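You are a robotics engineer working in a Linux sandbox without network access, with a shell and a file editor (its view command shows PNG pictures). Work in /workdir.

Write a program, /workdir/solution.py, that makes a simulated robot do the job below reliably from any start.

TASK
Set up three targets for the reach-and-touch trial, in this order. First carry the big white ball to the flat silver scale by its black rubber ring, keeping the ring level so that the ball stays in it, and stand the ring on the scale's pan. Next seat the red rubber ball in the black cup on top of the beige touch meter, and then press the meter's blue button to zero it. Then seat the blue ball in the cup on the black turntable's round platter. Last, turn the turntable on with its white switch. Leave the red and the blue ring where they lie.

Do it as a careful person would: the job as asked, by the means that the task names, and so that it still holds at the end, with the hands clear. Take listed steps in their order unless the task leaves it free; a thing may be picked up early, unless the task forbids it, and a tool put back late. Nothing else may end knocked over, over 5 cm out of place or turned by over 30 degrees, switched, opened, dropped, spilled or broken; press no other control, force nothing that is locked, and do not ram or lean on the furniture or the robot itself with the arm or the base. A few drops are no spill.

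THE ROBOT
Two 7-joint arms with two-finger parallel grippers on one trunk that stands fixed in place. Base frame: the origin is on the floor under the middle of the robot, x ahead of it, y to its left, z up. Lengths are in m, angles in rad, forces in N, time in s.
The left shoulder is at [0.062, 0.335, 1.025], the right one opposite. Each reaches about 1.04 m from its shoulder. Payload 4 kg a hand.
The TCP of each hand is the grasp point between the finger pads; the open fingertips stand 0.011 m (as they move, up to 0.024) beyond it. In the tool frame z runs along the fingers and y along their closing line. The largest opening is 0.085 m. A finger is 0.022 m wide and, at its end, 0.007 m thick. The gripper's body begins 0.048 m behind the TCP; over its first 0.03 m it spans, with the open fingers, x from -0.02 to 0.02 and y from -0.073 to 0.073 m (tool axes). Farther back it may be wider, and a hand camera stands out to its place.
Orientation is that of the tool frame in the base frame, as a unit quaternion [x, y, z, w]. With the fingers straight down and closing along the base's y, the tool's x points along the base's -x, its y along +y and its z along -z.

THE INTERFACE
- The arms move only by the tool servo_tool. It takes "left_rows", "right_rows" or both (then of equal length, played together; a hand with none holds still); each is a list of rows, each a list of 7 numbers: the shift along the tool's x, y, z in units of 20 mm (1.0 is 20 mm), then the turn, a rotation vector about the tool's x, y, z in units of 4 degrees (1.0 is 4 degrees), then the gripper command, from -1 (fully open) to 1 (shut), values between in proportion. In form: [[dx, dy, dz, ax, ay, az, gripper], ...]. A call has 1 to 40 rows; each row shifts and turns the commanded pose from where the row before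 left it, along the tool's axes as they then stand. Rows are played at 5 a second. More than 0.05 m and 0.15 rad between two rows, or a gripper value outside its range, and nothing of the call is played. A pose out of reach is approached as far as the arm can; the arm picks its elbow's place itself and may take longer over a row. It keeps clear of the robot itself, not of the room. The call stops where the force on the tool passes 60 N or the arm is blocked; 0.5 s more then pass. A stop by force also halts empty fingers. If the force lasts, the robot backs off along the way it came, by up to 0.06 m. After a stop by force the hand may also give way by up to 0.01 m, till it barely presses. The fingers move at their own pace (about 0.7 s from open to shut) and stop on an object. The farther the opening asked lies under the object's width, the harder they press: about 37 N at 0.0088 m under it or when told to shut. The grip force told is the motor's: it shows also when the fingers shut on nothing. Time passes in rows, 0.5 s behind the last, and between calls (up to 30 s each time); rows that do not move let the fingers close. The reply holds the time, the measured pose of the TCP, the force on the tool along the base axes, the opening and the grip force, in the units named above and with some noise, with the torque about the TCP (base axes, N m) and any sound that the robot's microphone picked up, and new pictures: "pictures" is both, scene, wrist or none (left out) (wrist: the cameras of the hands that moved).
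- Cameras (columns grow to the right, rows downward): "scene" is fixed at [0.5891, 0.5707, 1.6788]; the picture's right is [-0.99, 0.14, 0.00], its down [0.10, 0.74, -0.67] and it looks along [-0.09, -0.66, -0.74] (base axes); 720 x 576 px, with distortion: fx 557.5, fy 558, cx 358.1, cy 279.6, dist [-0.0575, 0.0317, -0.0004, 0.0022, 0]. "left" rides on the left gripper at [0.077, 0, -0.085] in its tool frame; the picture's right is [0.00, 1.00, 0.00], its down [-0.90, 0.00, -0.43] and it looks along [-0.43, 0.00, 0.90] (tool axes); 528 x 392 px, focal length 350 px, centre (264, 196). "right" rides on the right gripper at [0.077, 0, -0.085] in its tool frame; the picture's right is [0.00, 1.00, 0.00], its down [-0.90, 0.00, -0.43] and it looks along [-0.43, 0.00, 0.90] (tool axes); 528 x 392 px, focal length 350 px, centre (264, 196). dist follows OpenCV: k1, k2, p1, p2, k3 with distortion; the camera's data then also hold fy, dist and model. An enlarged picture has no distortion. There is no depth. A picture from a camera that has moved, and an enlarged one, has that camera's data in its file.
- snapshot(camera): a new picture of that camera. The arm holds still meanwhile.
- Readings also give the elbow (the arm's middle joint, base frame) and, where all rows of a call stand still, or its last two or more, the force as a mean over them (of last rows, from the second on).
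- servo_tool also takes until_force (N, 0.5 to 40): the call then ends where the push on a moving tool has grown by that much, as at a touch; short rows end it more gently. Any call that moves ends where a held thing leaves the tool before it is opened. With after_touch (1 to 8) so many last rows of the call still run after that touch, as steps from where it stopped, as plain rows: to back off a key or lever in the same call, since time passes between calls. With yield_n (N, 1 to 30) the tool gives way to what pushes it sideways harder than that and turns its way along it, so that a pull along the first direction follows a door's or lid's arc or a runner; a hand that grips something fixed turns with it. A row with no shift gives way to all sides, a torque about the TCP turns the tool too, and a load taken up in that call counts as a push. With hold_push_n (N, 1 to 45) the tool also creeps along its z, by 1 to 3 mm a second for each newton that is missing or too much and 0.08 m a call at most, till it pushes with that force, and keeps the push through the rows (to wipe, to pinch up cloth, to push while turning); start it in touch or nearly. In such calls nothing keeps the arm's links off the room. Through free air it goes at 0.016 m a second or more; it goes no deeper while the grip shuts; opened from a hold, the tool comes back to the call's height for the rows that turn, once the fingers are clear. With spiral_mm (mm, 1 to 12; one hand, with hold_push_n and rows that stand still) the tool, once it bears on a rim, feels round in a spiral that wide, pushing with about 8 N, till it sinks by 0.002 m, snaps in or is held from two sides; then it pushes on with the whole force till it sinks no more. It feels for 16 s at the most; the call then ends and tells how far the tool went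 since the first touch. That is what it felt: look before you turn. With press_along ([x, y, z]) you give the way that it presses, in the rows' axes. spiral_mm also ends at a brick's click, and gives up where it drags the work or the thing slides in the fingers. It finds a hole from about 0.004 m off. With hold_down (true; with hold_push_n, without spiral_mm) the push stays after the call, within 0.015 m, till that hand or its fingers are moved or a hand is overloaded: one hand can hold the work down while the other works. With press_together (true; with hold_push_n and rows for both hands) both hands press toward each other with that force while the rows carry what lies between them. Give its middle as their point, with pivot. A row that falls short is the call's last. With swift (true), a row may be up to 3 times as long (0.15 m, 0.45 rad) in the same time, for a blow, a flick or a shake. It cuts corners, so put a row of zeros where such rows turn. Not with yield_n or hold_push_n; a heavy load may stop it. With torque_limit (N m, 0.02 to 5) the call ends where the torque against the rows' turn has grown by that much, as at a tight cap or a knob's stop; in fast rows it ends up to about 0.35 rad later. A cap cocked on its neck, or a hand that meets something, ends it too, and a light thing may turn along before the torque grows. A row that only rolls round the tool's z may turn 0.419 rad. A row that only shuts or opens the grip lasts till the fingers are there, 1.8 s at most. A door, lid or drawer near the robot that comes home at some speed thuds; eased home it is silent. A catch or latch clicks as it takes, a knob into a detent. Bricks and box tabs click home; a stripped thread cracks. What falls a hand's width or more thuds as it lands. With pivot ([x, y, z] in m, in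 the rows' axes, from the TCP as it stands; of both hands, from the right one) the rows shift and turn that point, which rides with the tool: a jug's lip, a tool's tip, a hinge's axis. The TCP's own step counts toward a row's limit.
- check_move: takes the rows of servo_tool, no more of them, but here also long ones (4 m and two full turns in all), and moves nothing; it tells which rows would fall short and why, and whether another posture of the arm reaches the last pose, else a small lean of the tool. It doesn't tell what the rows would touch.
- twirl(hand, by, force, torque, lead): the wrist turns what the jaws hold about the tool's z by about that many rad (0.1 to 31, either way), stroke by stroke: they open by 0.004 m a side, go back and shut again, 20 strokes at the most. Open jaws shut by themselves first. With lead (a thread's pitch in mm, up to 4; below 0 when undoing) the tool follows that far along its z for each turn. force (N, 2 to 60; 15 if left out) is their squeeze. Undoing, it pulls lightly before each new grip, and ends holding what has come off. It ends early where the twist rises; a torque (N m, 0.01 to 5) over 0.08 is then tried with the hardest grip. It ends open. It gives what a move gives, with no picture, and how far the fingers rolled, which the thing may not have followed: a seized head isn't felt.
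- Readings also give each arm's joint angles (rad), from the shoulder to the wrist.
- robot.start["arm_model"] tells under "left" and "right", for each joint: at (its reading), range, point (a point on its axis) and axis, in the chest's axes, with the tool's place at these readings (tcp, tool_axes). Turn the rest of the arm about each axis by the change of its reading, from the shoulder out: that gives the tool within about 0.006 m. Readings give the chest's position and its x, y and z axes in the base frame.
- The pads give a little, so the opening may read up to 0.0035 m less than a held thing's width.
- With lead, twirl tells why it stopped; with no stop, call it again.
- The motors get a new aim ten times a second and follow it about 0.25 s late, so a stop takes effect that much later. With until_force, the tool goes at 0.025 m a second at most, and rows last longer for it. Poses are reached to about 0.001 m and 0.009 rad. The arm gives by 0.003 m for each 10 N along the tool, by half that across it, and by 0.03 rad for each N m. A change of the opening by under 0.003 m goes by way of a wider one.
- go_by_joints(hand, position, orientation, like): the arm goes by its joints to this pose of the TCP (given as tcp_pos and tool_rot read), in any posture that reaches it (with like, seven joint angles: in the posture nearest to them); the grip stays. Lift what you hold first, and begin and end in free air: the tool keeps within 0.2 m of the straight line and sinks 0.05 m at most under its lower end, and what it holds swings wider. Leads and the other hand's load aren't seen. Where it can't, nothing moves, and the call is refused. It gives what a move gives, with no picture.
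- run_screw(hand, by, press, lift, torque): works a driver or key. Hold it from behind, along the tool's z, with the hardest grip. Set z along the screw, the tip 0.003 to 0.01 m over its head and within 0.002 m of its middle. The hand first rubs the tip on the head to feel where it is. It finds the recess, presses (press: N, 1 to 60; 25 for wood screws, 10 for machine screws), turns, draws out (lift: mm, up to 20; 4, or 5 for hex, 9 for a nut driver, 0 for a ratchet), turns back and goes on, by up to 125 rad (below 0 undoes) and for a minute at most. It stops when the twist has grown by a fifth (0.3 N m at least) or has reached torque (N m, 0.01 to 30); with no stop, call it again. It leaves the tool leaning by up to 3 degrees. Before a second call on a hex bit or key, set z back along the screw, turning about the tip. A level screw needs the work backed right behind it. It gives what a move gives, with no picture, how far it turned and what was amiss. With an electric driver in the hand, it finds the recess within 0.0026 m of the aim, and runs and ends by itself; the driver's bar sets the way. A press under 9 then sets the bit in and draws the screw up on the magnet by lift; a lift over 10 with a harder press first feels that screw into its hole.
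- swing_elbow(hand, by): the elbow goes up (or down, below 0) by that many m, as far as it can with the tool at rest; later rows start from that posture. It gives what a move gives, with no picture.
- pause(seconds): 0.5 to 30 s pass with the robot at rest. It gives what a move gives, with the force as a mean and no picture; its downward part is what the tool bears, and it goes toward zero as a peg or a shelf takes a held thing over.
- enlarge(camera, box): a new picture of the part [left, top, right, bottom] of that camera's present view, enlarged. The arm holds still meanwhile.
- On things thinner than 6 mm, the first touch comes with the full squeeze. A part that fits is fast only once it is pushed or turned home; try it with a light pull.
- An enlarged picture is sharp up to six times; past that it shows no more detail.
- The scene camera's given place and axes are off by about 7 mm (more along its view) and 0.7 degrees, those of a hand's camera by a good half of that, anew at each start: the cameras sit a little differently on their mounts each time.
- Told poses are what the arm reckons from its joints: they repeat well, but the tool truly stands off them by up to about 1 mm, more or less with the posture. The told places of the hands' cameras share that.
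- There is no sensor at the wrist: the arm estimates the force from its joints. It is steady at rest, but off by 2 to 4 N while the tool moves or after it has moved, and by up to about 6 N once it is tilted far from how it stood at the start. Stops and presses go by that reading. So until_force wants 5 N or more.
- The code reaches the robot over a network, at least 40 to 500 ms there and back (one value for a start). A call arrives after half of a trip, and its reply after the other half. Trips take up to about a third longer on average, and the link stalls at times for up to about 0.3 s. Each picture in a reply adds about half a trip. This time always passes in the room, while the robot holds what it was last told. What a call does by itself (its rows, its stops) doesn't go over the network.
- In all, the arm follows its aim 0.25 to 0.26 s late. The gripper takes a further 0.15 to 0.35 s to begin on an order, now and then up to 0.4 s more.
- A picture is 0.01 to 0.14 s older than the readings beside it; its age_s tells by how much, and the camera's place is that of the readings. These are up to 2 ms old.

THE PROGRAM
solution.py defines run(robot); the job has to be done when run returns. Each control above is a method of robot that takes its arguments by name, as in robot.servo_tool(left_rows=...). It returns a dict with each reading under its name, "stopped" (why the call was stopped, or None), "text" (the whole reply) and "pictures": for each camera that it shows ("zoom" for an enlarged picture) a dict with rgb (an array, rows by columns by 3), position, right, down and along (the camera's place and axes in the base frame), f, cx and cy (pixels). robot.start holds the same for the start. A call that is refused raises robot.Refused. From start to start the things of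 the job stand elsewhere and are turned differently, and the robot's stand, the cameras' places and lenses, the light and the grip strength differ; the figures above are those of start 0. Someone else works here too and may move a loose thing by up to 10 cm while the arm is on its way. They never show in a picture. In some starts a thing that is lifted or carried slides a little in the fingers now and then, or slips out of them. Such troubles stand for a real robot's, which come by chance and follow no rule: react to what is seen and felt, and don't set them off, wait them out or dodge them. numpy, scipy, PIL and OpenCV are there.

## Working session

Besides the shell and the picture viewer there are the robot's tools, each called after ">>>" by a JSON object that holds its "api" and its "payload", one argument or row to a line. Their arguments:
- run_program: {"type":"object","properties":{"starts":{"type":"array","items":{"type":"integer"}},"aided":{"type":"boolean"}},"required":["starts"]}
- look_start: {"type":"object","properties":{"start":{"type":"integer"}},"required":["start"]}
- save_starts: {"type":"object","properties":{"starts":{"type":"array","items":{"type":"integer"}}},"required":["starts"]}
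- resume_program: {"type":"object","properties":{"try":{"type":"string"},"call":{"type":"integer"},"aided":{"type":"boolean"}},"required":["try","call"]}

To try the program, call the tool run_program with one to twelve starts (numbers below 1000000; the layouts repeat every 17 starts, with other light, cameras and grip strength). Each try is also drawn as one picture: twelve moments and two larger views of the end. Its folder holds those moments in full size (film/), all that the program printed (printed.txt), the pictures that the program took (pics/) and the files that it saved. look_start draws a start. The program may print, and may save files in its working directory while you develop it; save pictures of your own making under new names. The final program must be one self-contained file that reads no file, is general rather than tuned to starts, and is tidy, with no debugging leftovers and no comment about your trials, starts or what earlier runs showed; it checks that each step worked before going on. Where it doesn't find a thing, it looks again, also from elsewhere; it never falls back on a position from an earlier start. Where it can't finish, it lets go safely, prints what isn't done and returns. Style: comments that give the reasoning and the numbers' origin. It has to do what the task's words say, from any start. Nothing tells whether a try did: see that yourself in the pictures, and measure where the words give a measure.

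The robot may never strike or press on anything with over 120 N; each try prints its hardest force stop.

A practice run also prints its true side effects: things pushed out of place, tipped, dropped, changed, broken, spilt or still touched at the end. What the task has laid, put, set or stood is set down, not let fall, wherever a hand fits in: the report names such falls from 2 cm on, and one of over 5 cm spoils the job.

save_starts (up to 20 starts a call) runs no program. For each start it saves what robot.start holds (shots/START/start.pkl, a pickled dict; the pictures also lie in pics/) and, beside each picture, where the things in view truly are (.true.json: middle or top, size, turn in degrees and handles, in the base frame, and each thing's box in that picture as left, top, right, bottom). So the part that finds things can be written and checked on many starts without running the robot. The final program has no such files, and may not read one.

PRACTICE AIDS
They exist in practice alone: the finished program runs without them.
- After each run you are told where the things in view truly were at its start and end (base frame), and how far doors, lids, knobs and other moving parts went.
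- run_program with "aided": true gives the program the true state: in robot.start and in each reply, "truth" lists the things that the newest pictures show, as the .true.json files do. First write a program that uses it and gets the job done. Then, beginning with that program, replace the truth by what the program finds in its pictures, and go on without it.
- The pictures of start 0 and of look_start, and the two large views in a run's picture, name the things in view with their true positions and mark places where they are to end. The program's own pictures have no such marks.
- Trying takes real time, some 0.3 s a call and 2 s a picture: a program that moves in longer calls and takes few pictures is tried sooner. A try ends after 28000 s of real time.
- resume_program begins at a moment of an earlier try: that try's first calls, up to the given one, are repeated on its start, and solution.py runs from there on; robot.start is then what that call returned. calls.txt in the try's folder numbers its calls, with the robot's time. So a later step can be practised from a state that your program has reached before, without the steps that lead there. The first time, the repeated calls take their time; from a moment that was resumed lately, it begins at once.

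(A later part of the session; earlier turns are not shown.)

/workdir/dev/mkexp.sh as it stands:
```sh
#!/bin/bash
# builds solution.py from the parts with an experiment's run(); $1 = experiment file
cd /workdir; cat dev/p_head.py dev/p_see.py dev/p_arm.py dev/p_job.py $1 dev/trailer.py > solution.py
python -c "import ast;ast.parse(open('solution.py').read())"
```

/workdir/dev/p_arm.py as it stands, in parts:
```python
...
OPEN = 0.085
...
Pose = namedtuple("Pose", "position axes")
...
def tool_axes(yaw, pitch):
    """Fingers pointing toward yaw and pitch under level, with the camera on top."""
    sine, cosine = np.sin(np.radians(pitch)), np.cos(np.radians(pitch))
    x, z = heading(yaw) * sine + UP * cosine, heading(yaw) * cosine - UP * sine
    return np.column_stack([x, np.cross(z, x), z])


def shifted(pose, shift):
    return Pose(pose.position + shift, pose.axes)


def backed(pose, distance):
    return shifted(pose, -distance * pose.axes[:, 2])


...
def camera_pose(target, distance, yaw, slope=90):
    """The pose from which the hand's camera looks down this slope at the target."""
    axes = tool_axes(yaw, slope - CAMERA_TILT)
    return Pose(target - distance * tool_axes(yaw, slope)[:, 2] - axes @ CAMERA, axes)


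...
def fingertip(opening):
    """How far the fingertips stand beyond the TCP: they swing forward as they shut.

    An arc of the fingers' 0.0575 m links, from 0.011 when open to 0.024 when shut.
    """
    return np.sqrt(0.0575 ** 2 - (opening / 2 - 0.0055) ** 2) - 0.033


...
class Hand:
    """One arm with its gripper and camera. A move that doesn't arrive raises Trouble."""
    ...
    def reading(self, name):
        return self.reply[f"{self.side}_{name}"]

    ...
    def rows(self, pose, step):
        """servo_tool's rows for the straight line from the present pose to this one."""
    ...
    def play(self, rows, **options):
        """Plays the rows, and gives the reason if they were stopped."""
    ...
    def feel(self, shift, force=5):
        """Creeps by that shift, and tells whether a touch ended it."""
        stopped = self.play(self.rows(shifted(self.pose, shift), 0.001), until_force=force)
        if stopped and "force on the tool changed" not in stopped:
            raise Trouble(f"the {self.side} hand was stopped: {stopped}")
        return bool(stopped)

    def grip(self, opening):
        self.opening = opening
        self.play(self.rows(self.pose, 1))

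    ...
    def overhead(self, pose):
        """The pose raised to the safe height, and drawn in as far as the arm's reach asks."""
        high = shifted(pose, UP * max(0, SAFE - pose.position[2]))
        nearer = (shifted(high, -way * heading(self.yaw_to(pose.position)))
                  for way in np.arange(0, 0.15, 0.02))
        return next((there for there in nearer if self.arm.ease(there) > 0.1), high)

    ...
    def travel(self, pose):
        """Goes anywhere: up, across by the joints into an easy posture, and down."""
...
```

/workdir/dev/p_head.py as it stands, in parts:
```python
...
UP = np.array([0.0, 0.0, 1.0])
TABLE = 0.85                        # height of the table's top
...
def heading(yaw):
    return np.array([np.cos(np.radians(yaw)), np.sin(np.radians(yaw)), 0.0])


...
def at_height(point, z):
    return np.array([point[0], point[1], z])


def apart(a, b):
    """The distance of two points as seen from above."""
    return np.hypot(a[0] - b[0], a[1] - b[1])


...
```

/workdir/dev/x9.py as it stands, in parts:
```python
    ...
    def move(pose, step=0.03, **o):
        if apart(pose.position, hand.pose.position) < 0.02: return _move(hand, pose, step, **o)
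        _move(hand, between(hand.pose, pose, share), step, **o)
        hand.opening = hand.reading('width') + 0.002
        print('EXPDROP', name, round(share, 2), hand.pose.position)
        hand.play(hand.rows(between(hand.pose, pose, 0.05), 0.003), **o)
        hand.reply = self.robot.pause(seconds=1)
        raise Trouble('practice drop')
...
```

>>> {"api": "resume_program", "payload": {
  "try": "035_start220",
  "call": 38,
  "aided": true
}}

```text
start 220: the program ran to its end; ended at 112 s after 33 calls; force stops 0; side effects: ball ring is still touched; white ball is still touched; picture: runs/044_start220/film.png
truly, at the start (base frame, m): rubber ball ring middle [0.71, -0.27, 0.857], turned -90.0 degrees; bench scale pan top [0.488, -0.083, 0.868], turned -90.0 degrees; red ball middle [0.52, -0.23, 0.88], turned -90.0 degrees; touch meter seat top [0.76, -0.02, 0.917], turned -90.0 degrees; zero button middle [0.629, -0.065, 0.909], slid to -0.0 (shut 0.0, open 0.004); blue ball middle [0.48, 0.23, 0.878], turned -90.0 degrees; turntable cup top [0.775, 0.195, 0.914], turned -90.0 degrees; turntable switch middle [0.622, 0.32, 0.905], turned to -25.0 degrees (shut -25.0, open 25.0); rubber ball ring middle [0.48, 0.23, 0.857], turned -90.0 degrees; speed dial middle [0.628, 0.17, 0.91], turned to -50.0 degrees (shut -50.0, open 50.0); touch meter switch middle [0.633, 0.028, 0.91], turned to 25.0 degrees (shut -25.0, open 25.0)
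truly, at the end (base frame, m): rubber ball ring middle [0.63, -0.188, 0.946], turned -90.0 degrees; bench scale pan top [0.488, -0.083, 0.868], turned -90.0 degrees; red ball middle [0.52, -0.23, 0.88], turned -90.0 degrees; touch meter seat top [0.76, -0.02, 0.917], turned -90.0 degrees; zero button middle [0.629, -0.065, 0.909], slid to -0.0 (shut 0.0, open 0.004); blue ball middle [0.48, 0.23, 0.878], turned -90.0 degrees; turntable cup top [0.775, 0.195, 0.914], turned -90.0 degrees; turntable switch middle [0.622, 0.32, 0.905], turned to -25.0 degrees (shut -25.0, open 25.0); white ball middle [0.632, -0.186, 0.994], turned -95.0 degrees; rubber ball ring middle [0.52, -0.23, 0.857], turned -90.0 degrees; bench scale middle [0.47, -0.083, 0.859], turned -90.0 degrees; touch meter cup middle [0.76, -0.02, 0.92], slid to 0.0 (shut -0.001, open 0.006); touch meter switch middle [0.633, 0.028, 0.91], turned to 25.0 degrees (shut -25.0, open 25.0); bench scale tare button middle [0.384, -0.138, 0.869], slid to -0.0 (shut 0.0, open 0.002); rubber ball ring middle [0.48, 0.23, 0.857], turned -90.0 degrees; speed dial middle [0.628, 0.17, 0.91], turned to -50.0 degrees (shut -50.0, open 50.0)
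truly, parts that move: zero button slides from 0 (shut) to 4 (open) mm: -0 at the start, -0 to -0 on the way, -0 at the end; turntable switch turns from -25 (shut) to 25 (open) degrees: -25 at the start, -25 to -25 on the way, -25 at the end; speed dial turns from -50 (shut) to 50 (open) degrees: -50 at the start, -50 to -50 on the way, -50 at the end; touch meter switch turns from -25 (shut) to 25 (open) degrees: 25 at the start, 25 to 25 on the way, 25 at the end; touch meter cup slides from -1 (shut) to 6 (open) mm: 0 at the start, 0 to 0 on the way, 0 at the end; bench scale tare button slides from 0 (shut) to 2 (open) mm: -0 at the start, -0 to -0 on the way, -0 at the end
```

```bash
cd /workdir && grep -E "^EXP|  >|Error|Trouble" runs/044_start220/log.txt | cut -c1-200
```

```text
EXP 92.2 0.8665 0.0752 4.9 [array([43.8,  0.2,  4.2]), array([ 0.3, -0.4, 22.3])]
EXP 94.1 0.8847 0.0752 4.5 [array([44.5, -0.5,  3.8]), array([ 1.3, -0.2, 22.4])]
EXP 95.9 0.9026 0.0752 5.5 [array([43.8, -0. ,  4.5]), array([ 0.4, -0.6, 22.6])]
EXP 97.6 0.9206 0.0752 4.6 [array([43.9, -0.3,  4.8]), array([ 0.4,  0.6, 22.6])]
EXP 99.3 0.9391 0.0752 5.1 [array([44.4, -0.4,  4.5]), array([ 0., -1., 23.])]
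EXP 101.1 0.957 0.0752 5.3 [array([44.4,  0. ,  4.2]), array([ 0. , -0.6, 22.8])]
EXP 103.1 0.957 0.0752 4.4 [array([44.6, -0.1,  4.7]), array([ 0.8, -0.1, 22.1])]
EXP 105.1 0.9561 0.0752 5.2 [array([44. , -0.4,  3.8]), array([ 0.8, -0.1, 22.5])]
EXP 107.0 0.9563 0.0752 5.1 [array([44. , -0. ,  4.2]), array([ 0.4,  0.7, 22.1])]
EXP 109.0 0.956 0.0752 4.7 [array([43.9, -0.5,  3.3]), array([-0.2, -0.2, 22.4])]
EXP 111.3 0.9559 0.0752 4.7 [array([44. , -0.6,  3.3]), array([-0.1, -0.3, 22.3])]
```

```bash
cd /workdir && cat > dev/x18.py <<'EOF'

def run(robot):
    h = Hand(robot, "right")
    def ball():
        T = robot.snapshot(camera='right')['truth']
        return next(np.array(t['centre']) for t in T if t['name'] == 'red ball')
    h.travel(camera_pose(np.array([0.5, -0.25, 0.88]), 0.3, 0))
    b = home = ball()
    axes = tool_axes(10, 60)
    for k in range(14):
        pose = backed(Pose(b, axes), 0.0105)
        if k == 0: h.move(backed(pose, 0.06))
        h.move(pose, 0.02); h.grip(0.052)
        out = []
        def note():
            out.append((1000 * (ball() - h.pose.position) @ h.pose.axes).round(0).tolist())
        note()
        s = h.play(h.rows(shifted(h.pose, 0.09 * UP), 0.012)); note()
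        if not s:
            r = h.rows(shifted(h.pose, np.array([0, 0.16, 0])), 0.02)
            s = h.play(r + [[-v for v in row[:6]] + row[6:] for row in r]); note()
        print('EXP', k, out, h.reading('width'), s or '')
        if s: return
        h.move(shifted(h.pose, home - ball()), 0.02); h.grip(OPEN); b = ball()
EOF
dev/mkexp.sh dev/x18.py
```

```text
(no output)
```

>>> {"api": "run_program", "payload": {
  "starts": [220,222,101,138],
  "aided": true
}}

```text
start 220: the program ran to its end; ended at 40 s after 26 calls; force stops 0; side effects: red ball is still touched; picture: runs/045_start220/film.png
truly, at the start (base frame, m): rubber ball ring middle [0.71, -0.27, 0.857], turned -90.0 degrees; bench scale pan top [0.488, -0.083, 0.868], turned -90.0 degrees; red ball middle [0.52, -0.23, 0.88], turned -90.0 degrees; touch meter seat top [0.76, -0.02, 0.917], turned -90.0 degrees; zero button middle [0.629, -0.065, 0.909], slid to -0.0 (shut 0.0, open 0.004); blue ball middle [0.48, 0.23, 0.878], turned -90.0 degrees; turntable cup top [0.775, 0.195, 0.914], turned -90.0 degrees; turntable switch middle [0.622, 0.32, 0.905], turned to -25.0 degrees (shut -25.0, open 25.0); rubber ball ring middle [0.48, 0.23, 0.857], turned -90.0 degrees; speed dial middle [0.628, 0.17, 0.91], turned to -50.0 degrees (shut -50.0, open 50.0); touch meter switch middle [0.633, 0.028, 0.91], turned to 25.0 degrees (shut -25.0, open 25.0)
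truly, at the end (base frame, m): rubber ball ring middle [0.71, -0.27, 0.857], turned -90.0 degrees; bench scale pan top [0.488, -0.083, 0.868], turned -90.0 degrees; red ball middle [0.516, -0.23, 0.88], turned -90.0 degrees; touch meter seat top [0.76, -0.02, 0.917], turned -90.0 degrees; zero button middle [0.629, -0.065, 0.909], slid to -0.0 (shut 0.0, open 0.004); blue ball middle [0.48, 0.23, 0.878], turned -90.0 degrees; turntable cup top [0.775, 0.195, 0.914], turned -90.0 degrees; turntable switch middle [0.622, 0.32, 0.905], turned to -25.0 degrees (shut -25.0, open 25.0); rubber ball ring middle [0.52, -0.23, 0.857], turned -90.0 degrees; bench scale middle [0.47, -0.083, 0.859], turned -90.0 degrees; bench scale tare button middle [0.384, -0.138, 0.869], slid to -0.0 (shut 0.0, open 0.002); white ball middle [0.71, -0.27, 0.902], turned -90.0 degrees; touch meter switch middle [0.633, 0.028, 0.91], turned to 25.0 degrees (shut -25.0, open 25.0); touch meter cup middle [0.76, -0.02, 0.92], slid to 0.0 (shut -0.001, open 0.006); rubber ball ring middle [0.48, 0.23, 0.857], turned -90.0 degrees; speed dial middle [0.628, 0.17, 0.91], turned to -50.0 degrees (shut -50.0, open 50.0)
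truly, parts that move: zero button slides from 0 (shut) to 4 (open) mm: -0 at the start, -0 to -0 on the way, -0 at the end; turntable switch turns from -25 (shut) to 25 (open) degrees: -25 at the start, -25 to -25 on the way, -25 at the end; speed dial turns from -50 (shut) to 50 (open) degrees: -50 at the start, -50 to -50 on the way, -50 at the end; touch meter switch turns from -25 (shut) to 25 (open) degrees: 25 at the start, 25 to 25 on the way, 25 at the end; bench scale tare button slides from 0 (shut) to 2 (open) mm: -0 at the start, -0 to -0 on the way, -0 at the end; touch meter cup slides from -1 (shut) to 6 (open) mm: 0 at the start, 0 to 0 on the way, 0 at the end
Traceback (most recent call last):
  File "solution.py", line 1383, in run
    try: _run(Spy())
         ~~~~^^^^^^^
  File "solution.py", line 1346, in run
    h.move(shifted(h.pose, home - ball()), 0.02); h.grip(OPEN); b = ball()
    ~~~~~~^^^^^^^^^^^^^^^^^^^^^^^^^^^^^^^^^^^^^^
  File "solution.py", line 612, in move
    raise Trouble(f"the {self.side} hand stays {miss:.3f} m off its aim")
<run_path>.Trouble: the right hand stays 0.003 m off its aim

start 222: the program ran to its end; ended at 228 s after 158 calls; force stops 0; side effects: none; picture: runs/045_start222/film.png
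truly, at the start (base frame, m): rubber ball ring middle [0.71, -0.27, 0.857], turned -90.0 degrees; bench scale pan top [0.488, 0.068, 0.868], turned -90.0 degrees; red ball middle [0.52, -0.23, 0.88], turned -90.0 degrees; touch meter seat top [0.76, -0.02, 0.917], turned -90.0 degrees; zero button middle [0.629, -0.065, 0.909], slid to -0.0 (shut 0.0, open 0.004); blue ball middle [0.48, 0.23, 0.878], turned -90.0 degrees; turntable cup top [0.775, 0.195, 0.914], turned -90.0 degrees; turntable switch middle [0.622, 0.32, 0.905], turned to -25.0 degrees (shut -25.0, open 25.0); rubber ball ring middle [0.48, 0.23, 0.857], turned -90.0 degrees; speed dial middle [0.628, 0.17, 0.91], turned to -50.0 degrees (shut -50.0, open 50.0); bench scale middle [0.47, 0.068, 0.859], turned -90.0 degrees; bench scale tare button middle [0.384, 0.013, 0.869], slid to -0.0 (shut 0.0, open 0.002); touch meter switch middle [0.633, 0.028, 0.91], turned to 25.0 degrees (shut -25.0, open 25.0); rubber ball ring middle [0.52, -0.23, 0.857], turned -90.0 degrees; turntable platter middle [0.775, 0.232, 0.906], turned to 0.0 degrees (shut 0.0, open 360.0)
truly, at the end (base frame, m): rubber ball ring middle [0.71, -0.27, 0.857], turned -90.0 degrees; bench scale pan top [0.488, 0.068, 0.868], turned -90.0 degrees; red ball middle [0.52, -0.231, 0.88], turned -89.0 degrees; touch meter seat top [0.76, -0.02, 0.917], turned -90.0 degrees; zero button middle [0.629, -0.065, 0.909], slid to -0.0 (shut 0.0, open 0.004); blue ball middle [0.48, 0.23, 0.878], turned -90.0 degrees; turntable cup top [0.775, 0.195, 0.914], turned -90.0 degrees; turntable switch middle [0.622, 0.32, 0.905], turned to -25.0 degrees (shut -25.0, open 25.0); rubber ball ring middle [0.52, -0.23, 0.857], turned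 -90.0 degrees; white ball middle [0.71, -0.27, 0.902], turned -90.0 degrees; bench scale tare button middle [0.384, 0.013, 0.869], slid to -0.0 (shut 0.0, open 0.002); touch meter switch middle [0.633, 0.028, 0.91], turned to 25.0 degrees (shut -25.0, open 25.0); bench scale middle [0.47, 0.068, 0.859], turned -90.0 degrees; rubber ball ring middle [0.48, 0.23, 0.857], turned -90.0 degrees; touch meter cup middle [0.76, -0.02, 0.92], slid to 0.0 (shut -0.001, open 0.006); speed dial middle [0.628, 0.17, 0.91], turned to -50.0 degrees (shut -50.0, open 50.0)
truly, parts that move: zero button slides from 0 (shut) to 4 (open) mm: -0 at the start, -0 to -0 on the way, -0 at the end; turntable switch turns from -25 (shut) to 25 (open) degrees: -25 at the start, -25 to -25 on the way, -25 at the end; speed dial turns from -50 (shut) to 50 (open) degrees: -50 at the start, -50 to -50 on the way, -50 at the end; bench scale tare button slides from 0 (shut) to 2 (open) mm: -0 at the start, -0 to -0 on the way, -0 at the end; touch meter switch turns from -25 (shut) to 25 (open) degrees: 25 at the start, 25 to 25 on the way, 25 at the end; turntable platter turns from 0 (shut) to 360 (open) degrees: 0 at the start, 0 to 0 on the way, 0 at the end; touch meter cup slides from -1 (shut) to 6 (open) mm: 0 at the start, 0 to 0 on the way, 0 at the end

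start 101: the program ran to its end; ended at 60 s after 48 calls; force stops 0; side effects: red ball is still touched; picture: runs/045_start101/film.png
truly, at the start (base frame, m): rubber ball ring middle [0.71, -0.27, 0.857], turned -90.0 degrees; bench scale pan top [0.488, -0.083, 0.868], turned -90.0 degrees; red ball middle [0.52, -0.23, 0.88], turned -90.0 degrees; touch meter seat top [0.76, -0.02, 0.917], turned -90.0 degrees; zero button middle [0.629, -0.065, 0.909], slid to -0.0 (shut 0.0, open 0.004); blue ball middle [0.48, 0.23, 0.878], turned -90.0 degrees; turntable cup top [0.775, 0.195, 0.914], turned -90.0 degrees; turntable switch middle [0.622, 0.32, 0.905], turned to -25.0 degrees (shut -25.0, open 25.0); rubber ball ring middle [0.48, 0.23, 0.857], turned -90.0 degrees; speed dial middle [0.628, 0.17, 0.91], turned to -50.0 degrees (shut -50.0, open 50.0); touch meter switch middle [0.633, 0.028, 0.91], turned to 25.0 degrees (shut -25.0, open 25.0); bench scale middle [0.47, -0.083, 0.859], turned -90.0 degrees
truly, at the end (base frame, m): rubber ball ring middle [0.71, -0.27, 0.857], turned -90.0 degrees; bench scale pan top [0.488, -0.083, 0.868], turned -90.0 degrees; red ball middle [0.517, -0.231, 0.88], turned -91.0 degrees; touch meter seat top [0.76, -0.02, 0.917], turned -90.0 degrees; zero button middle [0.629, -0.065, 0.909], slid to -0.0 (shut 0.0, open 0.004); blue ball middle [0.48, 0.23, 0.878], turned -90.0 degrees; turntable cup top [0.775, 0.195, 0.914], turned -90.0 degrees; turntable switch middle [0.622, 0.32, 0.905], turned to -25.0 degrees (shut -25.0, open 25.0); rubber ball ring middle [0.52, -0.23, 0.857], turned -90.0 degrees; bench scale middle [0.47, -0.083, 0.859], turned -90.0 degrees; bench scale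 tare button middle [0.384, -0.138, 0.869], slid to -0.0 (shut 0.0, open 0.002); white ball middle [0.71, -0.27, 0.902], turned -90.0 degrees; touch meter switch middle [0.633, 0.028, 0.91], turned to 25.0 degrees (shut -25.0, open 25.0); touch meter cup middle [0.76, -0.02, 0.92], slid to 0.0 (shut -0.001, open 0.006); rubber ball ring middle [0.48, 0.23, 0.857], turned -90.0 degrees; speed dial middle [0.628, 0.17, 0.91], turned to -50.0 degrees (shut -50.0, open 50.0)
truly, parts that move: zero button slides from 0 (shut) to 4 (open) mm: -0 at the start, -0 to -0 on the way, -0 at the end; turntable switch turns from -25 (shut) to 25 (open) degrees: -25 at the start, -25 to -25 on the way, -25 at the end; speed dial turns from -50 (shut) to 50 (open) degrees: -50 at the start, -50 to -50 on the way, -50 at the end; touch meter switch turns from -25 (shut) to 25 (open) degrees: 25 at the start, 25 to 25 on the way, 25 at the end; bench scale tare button slides from 0 (shut) to 2 (open) mm: -0 at the start, -0 to -0 on the way, -0 at the end; touch meter cup slides from -1 (shut) to 6 (open) mm: 0 at the start, 0 to 0 on the way, 0 at the end
Traceback (most recent call last):
  File "solution.py", line 1383, in run
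    try: _run(Spy())
         ~~~~^^^^^^^
  File "solution.py", line 1346, in run
    h.move(shifted(h.pose, home - ball()), 0.02); h.grip(OPEN); b = ball()
    ~~~~~~^^^^^^^^^^^^^^^^^^^^^^^^^^^^^^^^^^^^^^
  File "solution.py", line 612, in move
    raise Trouble(f"the {self.side} hand stays {miss:.3f} m off its aim")
<run_path>.Trouble: the right hand stays 0.004 m off its aim

start 138: the program ran to its end; ended at 195 s after 158 calls; force stops 0; side effects: none; picture: runs/045_start138/film.png
truly, at the start (base frame, m): rubber ball ring middle [0.66, -0.37, 0.857], turned -90.0 degrees; bench scale pan top [0.438, -0.075, 0.868], turned -90.0 degrees; red ball middle [0.47, -0.33, 0.88], turned -90.0 degrees; touch meter seat top [0.71, -0.12, 0.917], turned -90.0 degrees; zero button middle [0.579, -0.165, 0.909], slid to -0.0 (shut 0.0, open 0.004); blue ball middle [0.43, 0.13, 0.878], turned -90.0 degrees; turntable cup top [0.725, 0.095, 0.914], turned -90.0 degrees; turntable switch middle [0.572, 0.22, 0.905], turned to -25.0 degrees (shut -25.0, open 25.0); rubber ball ring middle [0.43, 0.13, 0.857], turned -90.0 degrees; bench scale tare button middle [0.334, -0.13, 0.869], slid to -0.0 (shut 0.0, open 0.002); speed dial middle [0.578, 0.07, 0.91], turned to -50.0 degrees (shut -50.0, open 50.0); bench scale middle [0.42, -0.075, 0.859], turned -90.0 degrees; rubber ball ring middle [0.47, -0.33, 0.857], turned -90.0 degrees; touch meter switch middle [0.583, -0.072, 0.91], turned to 25.0 degrees (shut -25.0, open 25.0)
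truly, at the end (base frame, m): rubber ball ring middle [0.66, -0.37, 0.857], turned -90.0 degrees; bench scale pan top [0.438, -0.075, 0.868], turned -90.0 degrees; red ball middle [0.47, -0.33, 0.88], turned -90.0 degrees; touch meter seat top [0.71, -0.12, 0.917], turned -90.0 degrees; zero button middle [0.579, -0.165, 0.909], slid to -0.0 (shut 0.0, open 0.004); blue ball middle [0.43, 0.13, 0.878], turned -90.0 degrees; turntable cup top [0.725, 0.095, 0.914], turned -90.0 degrees; turntable switch middle [0.572, 0.22, 0.905], turned to -25.0 degrees (shut -25.0, open 25.0); rubber ball ring middle [0.47, -0.33, 0.857], turned -90.0 degrees; white ball middle [0.66, -0.37, 0.902], turned -90.0 degrees; bench scale tare button middle [0.334, -0.13, 0.869], slid to -0.0 (shut 0.0, open 0.002); bench scale middle [0.42, -0.075, 0.859], turned -90.0 degrees; touch meter switch middle [0.583, -0.072, 0.91], turned to 25.0 degrees (shut -25.0, open 25.0); touch meter cup middle [0.71, -0.12, 0.92], slid to 0.0 (shut -0.001, open 0.006); rubber ball ring middle [0.43, 0.13, 0.857], turned -90.0 degrees; speed dial middle [0.578, 0.07, 0.91], turned to -50.0 degrees (shut -50.0, open 50.0)
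truly, parts that move: zero button slides from 0 (shut) to 4 (open) mm: -0 at the start, -0 to -0 on the way, -0 at the end; turntable switch turns from -25 (shut) to 25 (open) degrees: -25 at the start, -25 to -25 on the way, -25 at the end; bench scale tare button slides from 0 (shut) to 2 (open) mm: -0 at the start, -0 to -0 on the way, -0 at the end; speed dial turns from -50 (shut) to 50 (open) degrees: -50 at the start, -50 to -50 on the way, -50 at the end; touch meter switch turns from -25 (shut) to 25 (open) degrees: 25 at the start, 25 to 25 on the way, 25 at the end; touch meter cup slides from -1 (shut) to 6 (open) mm: 0 at the start, 0 to 0 on the way, 0 at the end
```

```bash
cd /workdir && for d in runs/045_*; do echo $d; grep -E "^EXP|  >|Error|Trouble" $d/log.txt | cut -c1-200; done
```

```text
runs/045_start101
EXP 0 [[-1.0, 1.0, 11.0], [-0.0, 0.0, 11.0], [-0.0, 1.0, 12.0]] 0.0595 
EXP 1 [[1.0, 1.0, 11.0], [0.0, 1.0, 11.0], [0.0, 0.0, 11.0]] 0.0595 
EXP 2 [[-0.0, 0.0, 11.0], [-0.0, 0.0, 11.0], [-0.0, 1.0, 11.0]] 0.0595 
EXP 3 [[-1.0, 1.0, 11.0], [-1.0, 0.0, 11.0], [-4.0, 1.0, 11.0]] 0.0595 
    raise Trouble(f"the {self.side} hand stays {miss:.3f} m off its aim")
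<run_path>.Trouble: the right hand stays 0.004 m off its aim
runs/045_start138
EXP 0 [[1.0, -0.0, 10.0], [1.0, 0.0, 10.0], [-4.0, -1.0, 10.0]] 0.0595 
EXP 1 [[-1.0, -0.0, 11.0], [-0.0, -0.0, 11.0], [-0.0, -0.0, 12.0]] 0.0595 
EXP 2 [[-0.0, 0.0, 11.0], [-3.0, -0.0, 11.0], [-3.0, -0.0, 11.0]] 0.0595 
EXP 3 [[-0.0, -0.0, 11.0], [-1.0, 0.0, 11.0], [-1.0, 0.0, 11.0]] 0.0595 
EXP 4 [[0.0, -0.0, 11.0], [1.0, -0.0, 11.0], [-3.0, -0.0, 11.0]] 0.0595 
EXP 5 [[-0.0, -0.0, 11.0], [0.0, -0.0, 11.0], [0.0, 0.0, 12.0]] 0.0595 
EXP 6 [[-0.0, 0.0, 11.0], [-0.0, -0.0, 11.0], [-1.0, -0.0, 11.0]] 0.0595 
EXP 7 [[-1.0, 0.0, 10.0], [-0.0, -0.0, 11.0], [-5.0, -0.0, 11.0]] 0.0595 
EXP 8 [[1.0, -0.0, 10.0], [1.0, 0.0, 10.0], [1.0, 0.0, 10.0]] 0.0595 
EXP 9 [[0.0, -1.0, 11.0], [-0.0, 0.0, 10.0], [-1.0, -0.0, 10.0]] 0.0595 
EXP 10 [[-1.0, 0.0, 10.0], [-0.0, 0.0, 10.0], [-1.0, 1.0, 10.0]] 0.0595 
EXP 11 [[1.0, -0.0, 11.0], [1.0, -0.0, 11.0], [0.0, 0.0, 10.0]] 0.0595 
EXP 12 [[-0.0, -0.0, 10.0], [-0.0, 0.0, 11.0], [0.0, 0.0, 11.0]] 0.0595 
EXP 13 [[-1.0, 0.0, 11.0], [-0.0, 1.0, 11.0], [-0.0, 0.0, 10.0]] 0.0595 
runs/045_start220
EXP 0 [[0.0, -0.0, 10.0], [-0.0, -1.0, 10.0], [-7.0, -0.0, 11.0]] 0.0597 
EXP 1 [[1.0, -0.0, 10.0], [1.0, -0.0, 10.0], [2.0, 0.0, 10.0]] 0.0597 
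    raise Trouble(f"the {self.side} hand stays {miss:.3f} m off its aim")
<run_path>.Trouble: the right hand stays 0.003 m off its aim
runs/045_start222
EXP 0 [[-0.0, 0.0, 11.0], [-1.0, -0.0, 11.0], [-1.0, -0.0, 11.0]] 0.0597 
EXP 1 [[1.0, -0.0, 11.0], [-4.0, -0.0, 11.0], [-3.0, 0.0, 10.0]] 0.0597 
EXP 2 [[-0.0, -0.0, 10.0], [-0.0, -0.0, 12.0], [0.0, -0.0, 11.0]] 0.0597 
EXP 3 [[-0.0, -0.0, 10.0], [-0.0, -0.0, 10.0], [-7.0, -0.0, 10.0]] 0.0597 
EXP 4 [[-1.0, -0.0, 11.0], [-1.0, -0.0, 10.0], [-1.0, -0.0, 11.0]] 0.0597 
EXP 5 [[0.0, -0.0, 10.0], [-0.0, -0.0, 11.0], [0.0, -0.0, 11.0]] 0.0597 
EXP 6 [[0.0, -0.0, 10.0], [0.0, -1.0, 11.0], [-0.0, 0.0, 10.0]] 0.0597 
EXP 7 [[-0.0, -0.0, 10.0], [-0.0, -1.0, 11.0], [0.0, -0.0, 10.0]] 0.0597 
EXP 8 [[-0.0, -0.0, 10.0], [-0.0, 0.0, 11.0], [-0.0, -0.0, 10.0]] 0.0597 
EXP 9 [[0.0, -0.0, 11.0], [-0.0, -0.0, 10.0], [0.0, -0.0, 11.0]] 0.0597 
EXP 10 [[0.0, -0.0, 10.0], [0.0, 0.0, 10.0], [-6.0, -0.0, 11.0]] 0.0597 
EXP 11 [[1.0, 0.0, 11.0], [1.0, 0.0, 11.0], [1.0, -0.0, 11.0]] 0.0597 
EXP 12 [[0.0, -0.0, 11.0], [-5.0, -0.0, 11.0], [-6.0, -0.0, 10.0]] 0.0597 
EXP 13 [[1.0, -0.0, 10.0], [1.0, -0.0, 11.0], [1.0, 0.0, 10.0]] 0.0597 
```

```bash
cd /workdir && cat > dev/x19.py <<'EOF'

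def pose_at(foot, yaw, short, pitch, skim):
    axes = tool_axes(yaw, pitch)
    corner = foot + skim * UP - heading(yaw) * (short + 0.013 * np.tan(np.radians(pitch)))
    return Pose(corner + 0.011 * axes[:, 0] - fingertip(0.078) * axes[:, 2], axes)

def run(robot):
    h = Hand(robot, "right"); yaw = 55
    def state():
        T = robot.snapshot(camera='right')['truth']
        b = next((np.array(t['centre']) for t in T if t['name'] == 'white ball'), None)
        c = [t for t in T if t['name'] == 'rubber ball ring']
        t = min(c, key=lambda t: np.linalg.norm(t['centre'] - (h.pose.position if b is None else b)), default=None)
        return (None, None, b) if t is None else (np.array(t['centre']), t['tilt'], b)
    def tell():
        c, tilt, b = state()
        if c is None or b is None: return 'gone'
        return f"w{1000 * h.reading('width'):.1f} {h.reading('grasp_force'):.0f}N ring{(1000 * (c - h.pose.position) @ h.pose.axes).round(0)[[0, 2]]} t{tilt} ball[{1000 * (b - c) @ heading(yaw):.0f} {1000 * (b - c)[2] - 45:.0f}]"
    h.travel(camera_pose(np.array([0.7, -0.3, 0.88]), 0.3, 0))
    c, _, b = state(); home = at_height(c, TABLE)
    pose = pose_at(home, yaw, 0.05, 26, 0.006)
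    h.travel(h.overhead(pose)); h.move(pose)
    h.feel(-0.014 * UP); level = h.pose.position[2] - pose.position[2] + 0.0052 + 0.002
    print('EXP level', round(level, 4))
    h.move(pose)
    for k in range(N):
        pitch, short, skim, steps = CASES[k % len(CASES)]
        pose = pose_at(at_height(c, TABLE + level), yaw, short, pitch, skim)
        if k == 0 or len(CASES) > 1: h.move(backed(pose, 0.015), 0.02)
        h.move(pose, 0.008, within=0.0007)
        for o in steps: h.grip(o)
        first = tell()
        up = h.rows(shifted(h.pose, 0.085 * UP), 0.012)
        r = h.rows(shifted(h.pose, np.array([0, 0.14, 0])), 0.012)
        s = h.play(up + r + [[-v for v in row[:6]] + row[6:] for row in r])
        second = tell()
        print('EXP', k, CASES[k % len(CASES)][:3], first, '->', second, 'LEFT' if s else '')
        c, _, b = state()
        if s or c is None or b is None or apart(b, c) > 0.04: return
        h.play(h.rows(shifted(h.pose, at_height(home, TABLE + 0.0115) - c), 0.02))
        h.feel(-0.006 * UP); h.grip(OPEN); c, _, b = state()
N = 12
CASES = [(26, 0.006, 0.0008, (0.0725,))]
EOF
dev/mkexp.sh dev/x19.py; cat > dev/e.sh <<'EOF'
for d in /workdir/runs/$1_*; do echo $(basename $d); grep -E "^EXP|Error|Trouble:" $d/log.txt | cut -c5-200; done
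EOF
chmod +x dev/e.sh
```

```text
(no output)
```

>>> {"api": "run_program", "payload": {
  "starts": [220,222,138],
  "aided": true
}}

```text
start 220: the program ran to its end; ended at 45 s after 26 calls; force stops 0; side effects: rubber ball ring was let fall 3 cm into its place; picture: runs/046_start220/film.png
truly, at the start (base frame, m): rubber ball ring middle [0.71, -0.27, 0.857], turned -90.0 degrees; bench scale pan top [0.488, -0.083, 0.868], turned -90.0 degrees; red ball middle [0.52, -0.23, 0.88], turned -90.0 degrees; touch meter seat top [0.76, -0.02, 0.917], turned -90.0 degrees; zero button middle [0.629, -0.065, 0.909], slid to -0.0 (shut 0.0, open 0.004); blue ball middle [0.48, 0.23, 0.878], turned -90.0 degrees; turntable cup top [0.775, 0.195, 0.914], turned -90.0 degrees; turntable switch middle [0.622, 0.32, 0.905], turned to -25.0 degrees (shut -25.0, open 25.0); rubber ball ring middle [0.48, 0.23, 0.857], turned -90.0 degrees; speed dial middle [0.628, 0.17, 0.91], turned to -50.0 degrees (shut -50.0, open 50.0); touch meter switch middle [0.633, 0.028, 0.91], turned to 25.0 degrees (shut -25.0, open 25.0)
truly, at the end (base frame, m): rubber ball ring middle [0.704, -0.278, 0.857], turned -91.0 degrees; bench scale pan top [0.488, -0.083, 0.868], turned -90.0 degrees; red ball middle [0.52, -0.23, 0.88], turned -90.0 degrees; touch meter seat top [0.76, -0.02, 0.917], turned -90.0 degrees; zero button middle [0.629, -0.065, 0.909], slid to -0.0 (shut 0.0, open 0.004); blue ball middle [0.48, 0.23, 0.878], turned -90.0 degrees; turntable cup top [0.775, 0.195, 0.914], turned -90.0 degrees; turntable switch middle [0.622, 0.32, 0.905], turned to -25.0 degrees (shut -25.0, open 25.0); white ball middle [0.852, -0.161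, 0.9], turned 78.0 degrees; rubber ball ring middle [0.52, -0.23, 0.857], turned -90.0 degrees; touch meter cup middle [0.76, -0.02, 0.92], slid to 0.0 (shut -0.001, open 0.006); bench scale middle [0.47, -0.083, 0.859], turned -90.0 degrees; touch meter switch middle [0.633, 0.028, 0.91], turned to 25.0 degrees (shut -25.0, open 25.0); bench scale tare button middle [0.384, -0.138, 0.869], slid to -0.0 (shut 0.0, open 0.002); touch meter cord middle [0.945, -0.025, 0.859]; rubber ball ring middle [0.48, 0.23, 0.857], turned -90.0 degrees
truly, parts that move: zero button slides from 0 (shut) to 4 (open) mm: -0 at the start, -0 to -0 on the way, -0 at the end; turntable switch turns from -25 (shut) to 25 (open) degrees: -25 at the start, -25 to -25 on the way, -25 at the end; speed dial turns from -50 (shut) to 50 (open) degrees: -50 at the start, -50 to -50 on the way, -50 at the end; touch meter switch turns from -25 (shut) to 25 (open) degrees: 25 at the start, 25 to 25 on the way, 25 at the end; touch meter cup slides from -1 (shut) to 6 (open) mm: 0 at the start, 0 to 0 on the way, 0 at the end; bench scale tare button slides from 0 (shut) to 2 (open) mm: -0 at the start, -0 to -0 on the way, -0 at the end

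start 222: the program ran to its end; ended at 140 s after 82 calls; force stops 0; side effects: none; picture: runs/046_start222/film.png
truly, at the start (base frame, m): rubber ball ring middle [0.71, -0.27, 0.857], turned -90.0 degrees; bench scale pan top [0.488, 0.068, 0.868], turned -90.0 degrees; red ball middle [0.52, -0.23, 0.88], turned -90.0 degrees; touch meter seat top [0.76, -0.02, 0.917], turned -90.0 degrees; zero button middle [0.629, -0.065, 0.909], slid to -0.0 (shut 0.0, open 0.004); blue ball middle [0.48, 0.23, 0.878], turned -90.0 degrees; turntable cup top [0.775, 0.195, 0.914], turned -90.0 degrees; turntable switch middle [0.622, 0.32, 0.905], turned to -25.0 degrees (shut -25.0, open 25.0); rubber ball ring middle [0.48, 0.23, 0.857], turned -90.0 degrees; speed dial middle [0.628, 0.17, 0.91], turned to -50.0 degrees (shut -50.0, open 50.0); bench scale middle [0.47, 0.068, 0.859], turned -90.0 degrees; bench scale tare button middle [0.384, 0.013, 0.869], slid to -0.0 (shut 0.0, open 0.002); touch meter switch middle [0.633, 0.028, 0.91], turned to 25.0 degrees (shut -25.0, open 25.0); rubber ball ring middle [0.52, -0.23, 0.857], turned -90.0 degrees; turntable platter middle [0.775, 0.232, 0.906], turned to 0.0 degrees (shut 0.0, open 360.0)
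truly, at the end (base frame, m): rubber ball ring middle [0.709, -0.27, 0.857], turned -90.0 degrees; bench scale pan top [0.488, 0.068, 0.868], turned -90.0 degrees; red ball middle [0.52, -0.23, 0.88], turned -90.0 degrees; touch meter seat top [0.76, -0.02, 0.917], turned -90.0 degrees; zero button middle [0.629, -0.065, 0.909], slid to -0.0 (shut 0.0, open 0.004); blue ball middle [0.48, 0.23, 0.878], turned -90.0 degrees; turntable cup top [0.775, 0.195, 0.914], turned -90.0 degrees; turntable switch middle [0.622, 0.32, 0.905], turned to -25.0 degrees (shut -25.0, open 25.0); white ball middle [0.826, -0.155, 0.9], turned 22.0 degrees; rubber ball ring middle [0.52, -0.23, 0.857], turned -90.0 degrees; touch meter cup middle [0.76, -0.02, 0.92], slid to 0.0 (shut -0.001, open 0.006); rubber ball ring middle [0.48, 0.23, 0.857], turned -90.0 degrees; touch meter switch middle [0.633, 0.028, 0.91], turned to 25.0 degrees (shut -25.0, open 25.0); speed dial middle [0.628, 0.17, 0.91], turned to -50.0 degrees (shut -50.0, open 50.0); bench scale middle [0.47, 0.068, 0.859], turned -90.0 degrees; bench scale tare button middle [0.384, 0.013, 0.869], slid to -0.0 (shut 0.0, open 0.002)
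truly, parts that move: zero button slides from 0 (shut) to 4 (open) mm: -0 at the start, -0 to -0 on the way, -0 at the end; turntable switch turns from -25 (shut) to 25 (open) degrees: -25 at the start, -25 to -25 on the way, -25 at the end; speed dial turns from -50 (shut) to 50 (open) degrees: -50 at the start, -50 to -50 on the way, -50 at the end; bench scale tare button slides from 0 (shut) to 2 (open) mm: -0 at the start, -0 to -0 on the way, -0 at the end; touch meter switch turns from -25 (shut) to 25 (open) degrees: 25 at the start, 25 to 25 on the way, 25 at the end; turntable platter turns from 0 (shut) to 360 (open) degrees: 0 at the start, 0 to 0 on the way, 0 at the end; touch meter cup slides from -1 (shut) to 6 (open) mm: 0 at the start, 0 to 0 on the way, 0 at the end

start 138: the program ran to its end; ended at 187 s after 127 calls; force stops 0; side effects: none; picture: runs/046_start138/film.png
truly, at the start (base frame, m): rubber ball ring middle [0.66, -0.37, 0.857], turned -90.0 degrees; bench scale pan top [0.438, -0.075, 0.868], turned -90.0 degrees; red ball middle [0.47, -0.33, 0.88], turned -90.0 degrees; touch meter seat top [0.71, -0.12, 0.917], turned -90.0 degrees; zero button middle [0.579, -0.165, 0.909], slid to -0.0 (shut 0.0, open 0.004); blue ball middle [0.43, 0.13, 0.878], turned -90.0 degrees; turntable cup top [0.725, 0.095, 0.914], turned -90.0 degrees; turntable switch middle [0.572, 0.22, 0.905], turned to -25.0 degrees (shut -25.0, open 25.0); rubber ball ring middle [0.43, 0.13, 0.857], turned -90.0 degrees; bench scale tare button middle [0.334, -0.13, 0.869], slid to -0.0 (shut 0.0, open 0.002); speed dial middle [0.578, 0.07, 0.91], turned to -50.0 degrees (shut -50.0, open 50.0); bench scale middle [0.42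, -0.075, 0.859], turned -90.0 degrees; rubber ball ring middle [0.47, -0.33, 0.857], turned -90.0 degrees; touch meter switch middle [0.583, -0.072, 0.91], turned to 25.0 degrees (shut -25.0, open 25.0)
truly, at the end (base frame, m): rubber ball ring middle [0.657, -0.374, 0.857], turned -91.0 degrees; bench scale pan top [0.438, -0.075, 0.868], turned -90.0 degrees; red ball middle [0.47, -0.33, 0.88], turned -90.0 degrees; touch meter seat top [0.71, -0.12, 0.917], turned -90.0 degrees; zero button middle [0.579, -0.165, 0.909], slid to -0.0 (shut 0.0, open 0.004); blue ball middle [0.43, 0.13, 0.878], turned -90.0 degrees; turntable cup top [0.725, 0.095, 0.914], turned -90.0 degrees; turntable switch middle [0.572, 0.22, 0.905], turned to -25.0 degrees (shut -25.0, open 25.0); rubber ball ring middle [0.47, -0.33, 0.857], turned -90.0 degrees; white ball middle [0.849, -0.253, 0.9], turned 114.0 degrees; touch meter cup middle [0.71, -0.12, 0.92], slid to 0.0 (shut -0.001, open 0.006); touch meter switch middle [0.583, -0.072, 0.91], turned to 25.0 degrees (shut -25.0, open 25.0); rubber ball ring middle [0.43, 0.13, 0.857], turned -90.0 degrees; speed dial middle [0.578, 0.07, 0.91], turned to -50.0 degrees (shut -50.0, open 50.0); touch meter cord middle [0.895, -0.125, 0.859]; bench scale middle [0.42, -0.075, 0.859], turned -90.0 degrees
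truly, parts that move: zero button slides from 0 (shut) to 4 (open) mm: -0 at the start, -0 to -0 on the way, -0 at the end; turntable switch turns from -25 (shut) to 25 (open) degrees: -25 at the start, -25 to -25 on the way, -25 at the end; bench scale tare button slides from 0 (shut) to 2 (open) mm: -0 at the start, -0 to -0 on the way, -0 at the end; speed dial turns from -50 (shut) to 50 (open) degrees: -50 at the start, -50 to -50 on the way, -50 at the end; touch meter switch turns from -25 (shut) to 25 (open) degrees: 25 at the start, 25 to 25 on the way, 25 at the end; touch meter cup slides from -1 (shut) to 6 (open) mm: 0 at the start, 0 to 0 on the way, 0 at the end
```

```bash
cd /workdir && dev/e.sh 046
```

```text
046_start138
level -0.0001
0 (26, 0.006, 0.0008) w74.8 15N ring[ 1. 23.] t0 ball[2 3] -> w74.8 8N ring[ 1. 23.] t0 ball[2 2] 
1 (26, 0.006, 0.0008) w75.1 8N ring[ 0. 22.] t0 ball[2 3] -> w75.1 8N ring[ 0. 22.] t0 ball[3 2] 
2 (26, 0.006, 0.0008) w75.1 9N ring[ 0. 22.] t0 ball[3 3] -> w75.1 8N ring[-0. 22.] t0 ball[4 3] 
3 (26, 0.006, 0.0008) w75.1 9N ring[-0. 22.] t0 ball[3 3] -> w75.1 8N ring[-1. 22.] t0 ball[3 3] 
4 (26, 0.006, 0.0008) w74.8 7N ring[ 0. 23.] t0 ball[3 3] -> w74.8 7N ring[-0. 24.] t0 ball[2 3] 
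5 (26, 0.006, 0.0008) w74.8 5N ring[ 1. 23.] t0 ball[3 2] -> w74.8 5N ring[ 1. 23.] t0 ball[2 2] 
6 (26, 0.006, 0.0008) w74.4 13N ring[-0. 24.] t0 ball[4 3] -> w74.4 5N ring[-0. 24.] t0 ball[3 3] 
7 (26, 0.006, 0.0008) w74.8 7N ring[-0. 23.] t0 ball[3 3] -> w74.8 7N ring[ 0. 23.] t0 ball[3 3] 
8 (26, 0.006, 0.0008) w74.8 5N ring[ 1. 23.] t0 ball[2 2] -> w74.8 5N ring[ 1. 24.] t0 ball[2 2] 
9 (26, 0.006, 0.0008) w74.8 7N ring[ 0. 23.] t0 ball[3 3] -> w74.8 7N ring[-0. 23.] t0 ball[4 3] 
10 (26, 0.006, 0.0008) w75.1 5N ring[-0. 22.] t0 ball[4 3] -> w73.2 0N ring[-70.  48.] t0 ball[209 -2] LEFT
046_start220
level 0.0001
0 (26, 0.006, 0.0008) w75.2 6N ring[-1. 22.] t0 ball[4 3] -> w75.2 6N ring[-0. 23.] t0 ball[4 2] 
1 (26, 0.006, 0.0008) w74.9 7N ring[ 1. 23.] t0 ball[3 3] -> w72.6 0N ring[-76.  49.] t0 ball[181 -2] LEFT
046_start222
level -0.0001
0 (26, 0.006, 0.0008) w74.9 10N ring[-1. 23.] t0 ball[4 3] -> w74.9 9N ring[-0. 23.] t1 ball[4 3] 
1 (26, 0.006, 0.0008) w75.3 9N ring[-0. 22.] t0 ball[4 3] -> w75.3 9N ring[-0. 23.] t0 ball[4 3] 
2 (26, 0.006, 0.0008) w74.9 6N ring[ 0. 23.] t0 ball[3 3] -> w74.9 7N ring[-0. 23.] t0 ball[4 3] 
3 (26, 0.006, 0.0008) w75.3 8N ring[-0. 23.] t0 ball[3 3] -> w75.3 8N ring[-1. 23.] t0 ball[4 3] 
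4 (26, 0.006, 0.0008) w75.7 8N ring[ 0. 22.] t0 ball[3 2] -> w75.7 8N ring[ 1. 23.] t0 ball[2 2] 
5 (26, 0.006, 0.0008) w74.9 7N ring[-0. 23.] t0 ball[4 3] -> w74.9 6N ring[-0. 24.] t0 ball[4 3] 
6 (26, 0.006, 0.0008) w74.5 4N ring[-0. 24.] t0 ball[4 3] -> w72.9 0N ring[-57.  49.] t0 ball[161 -2] LEFT
```

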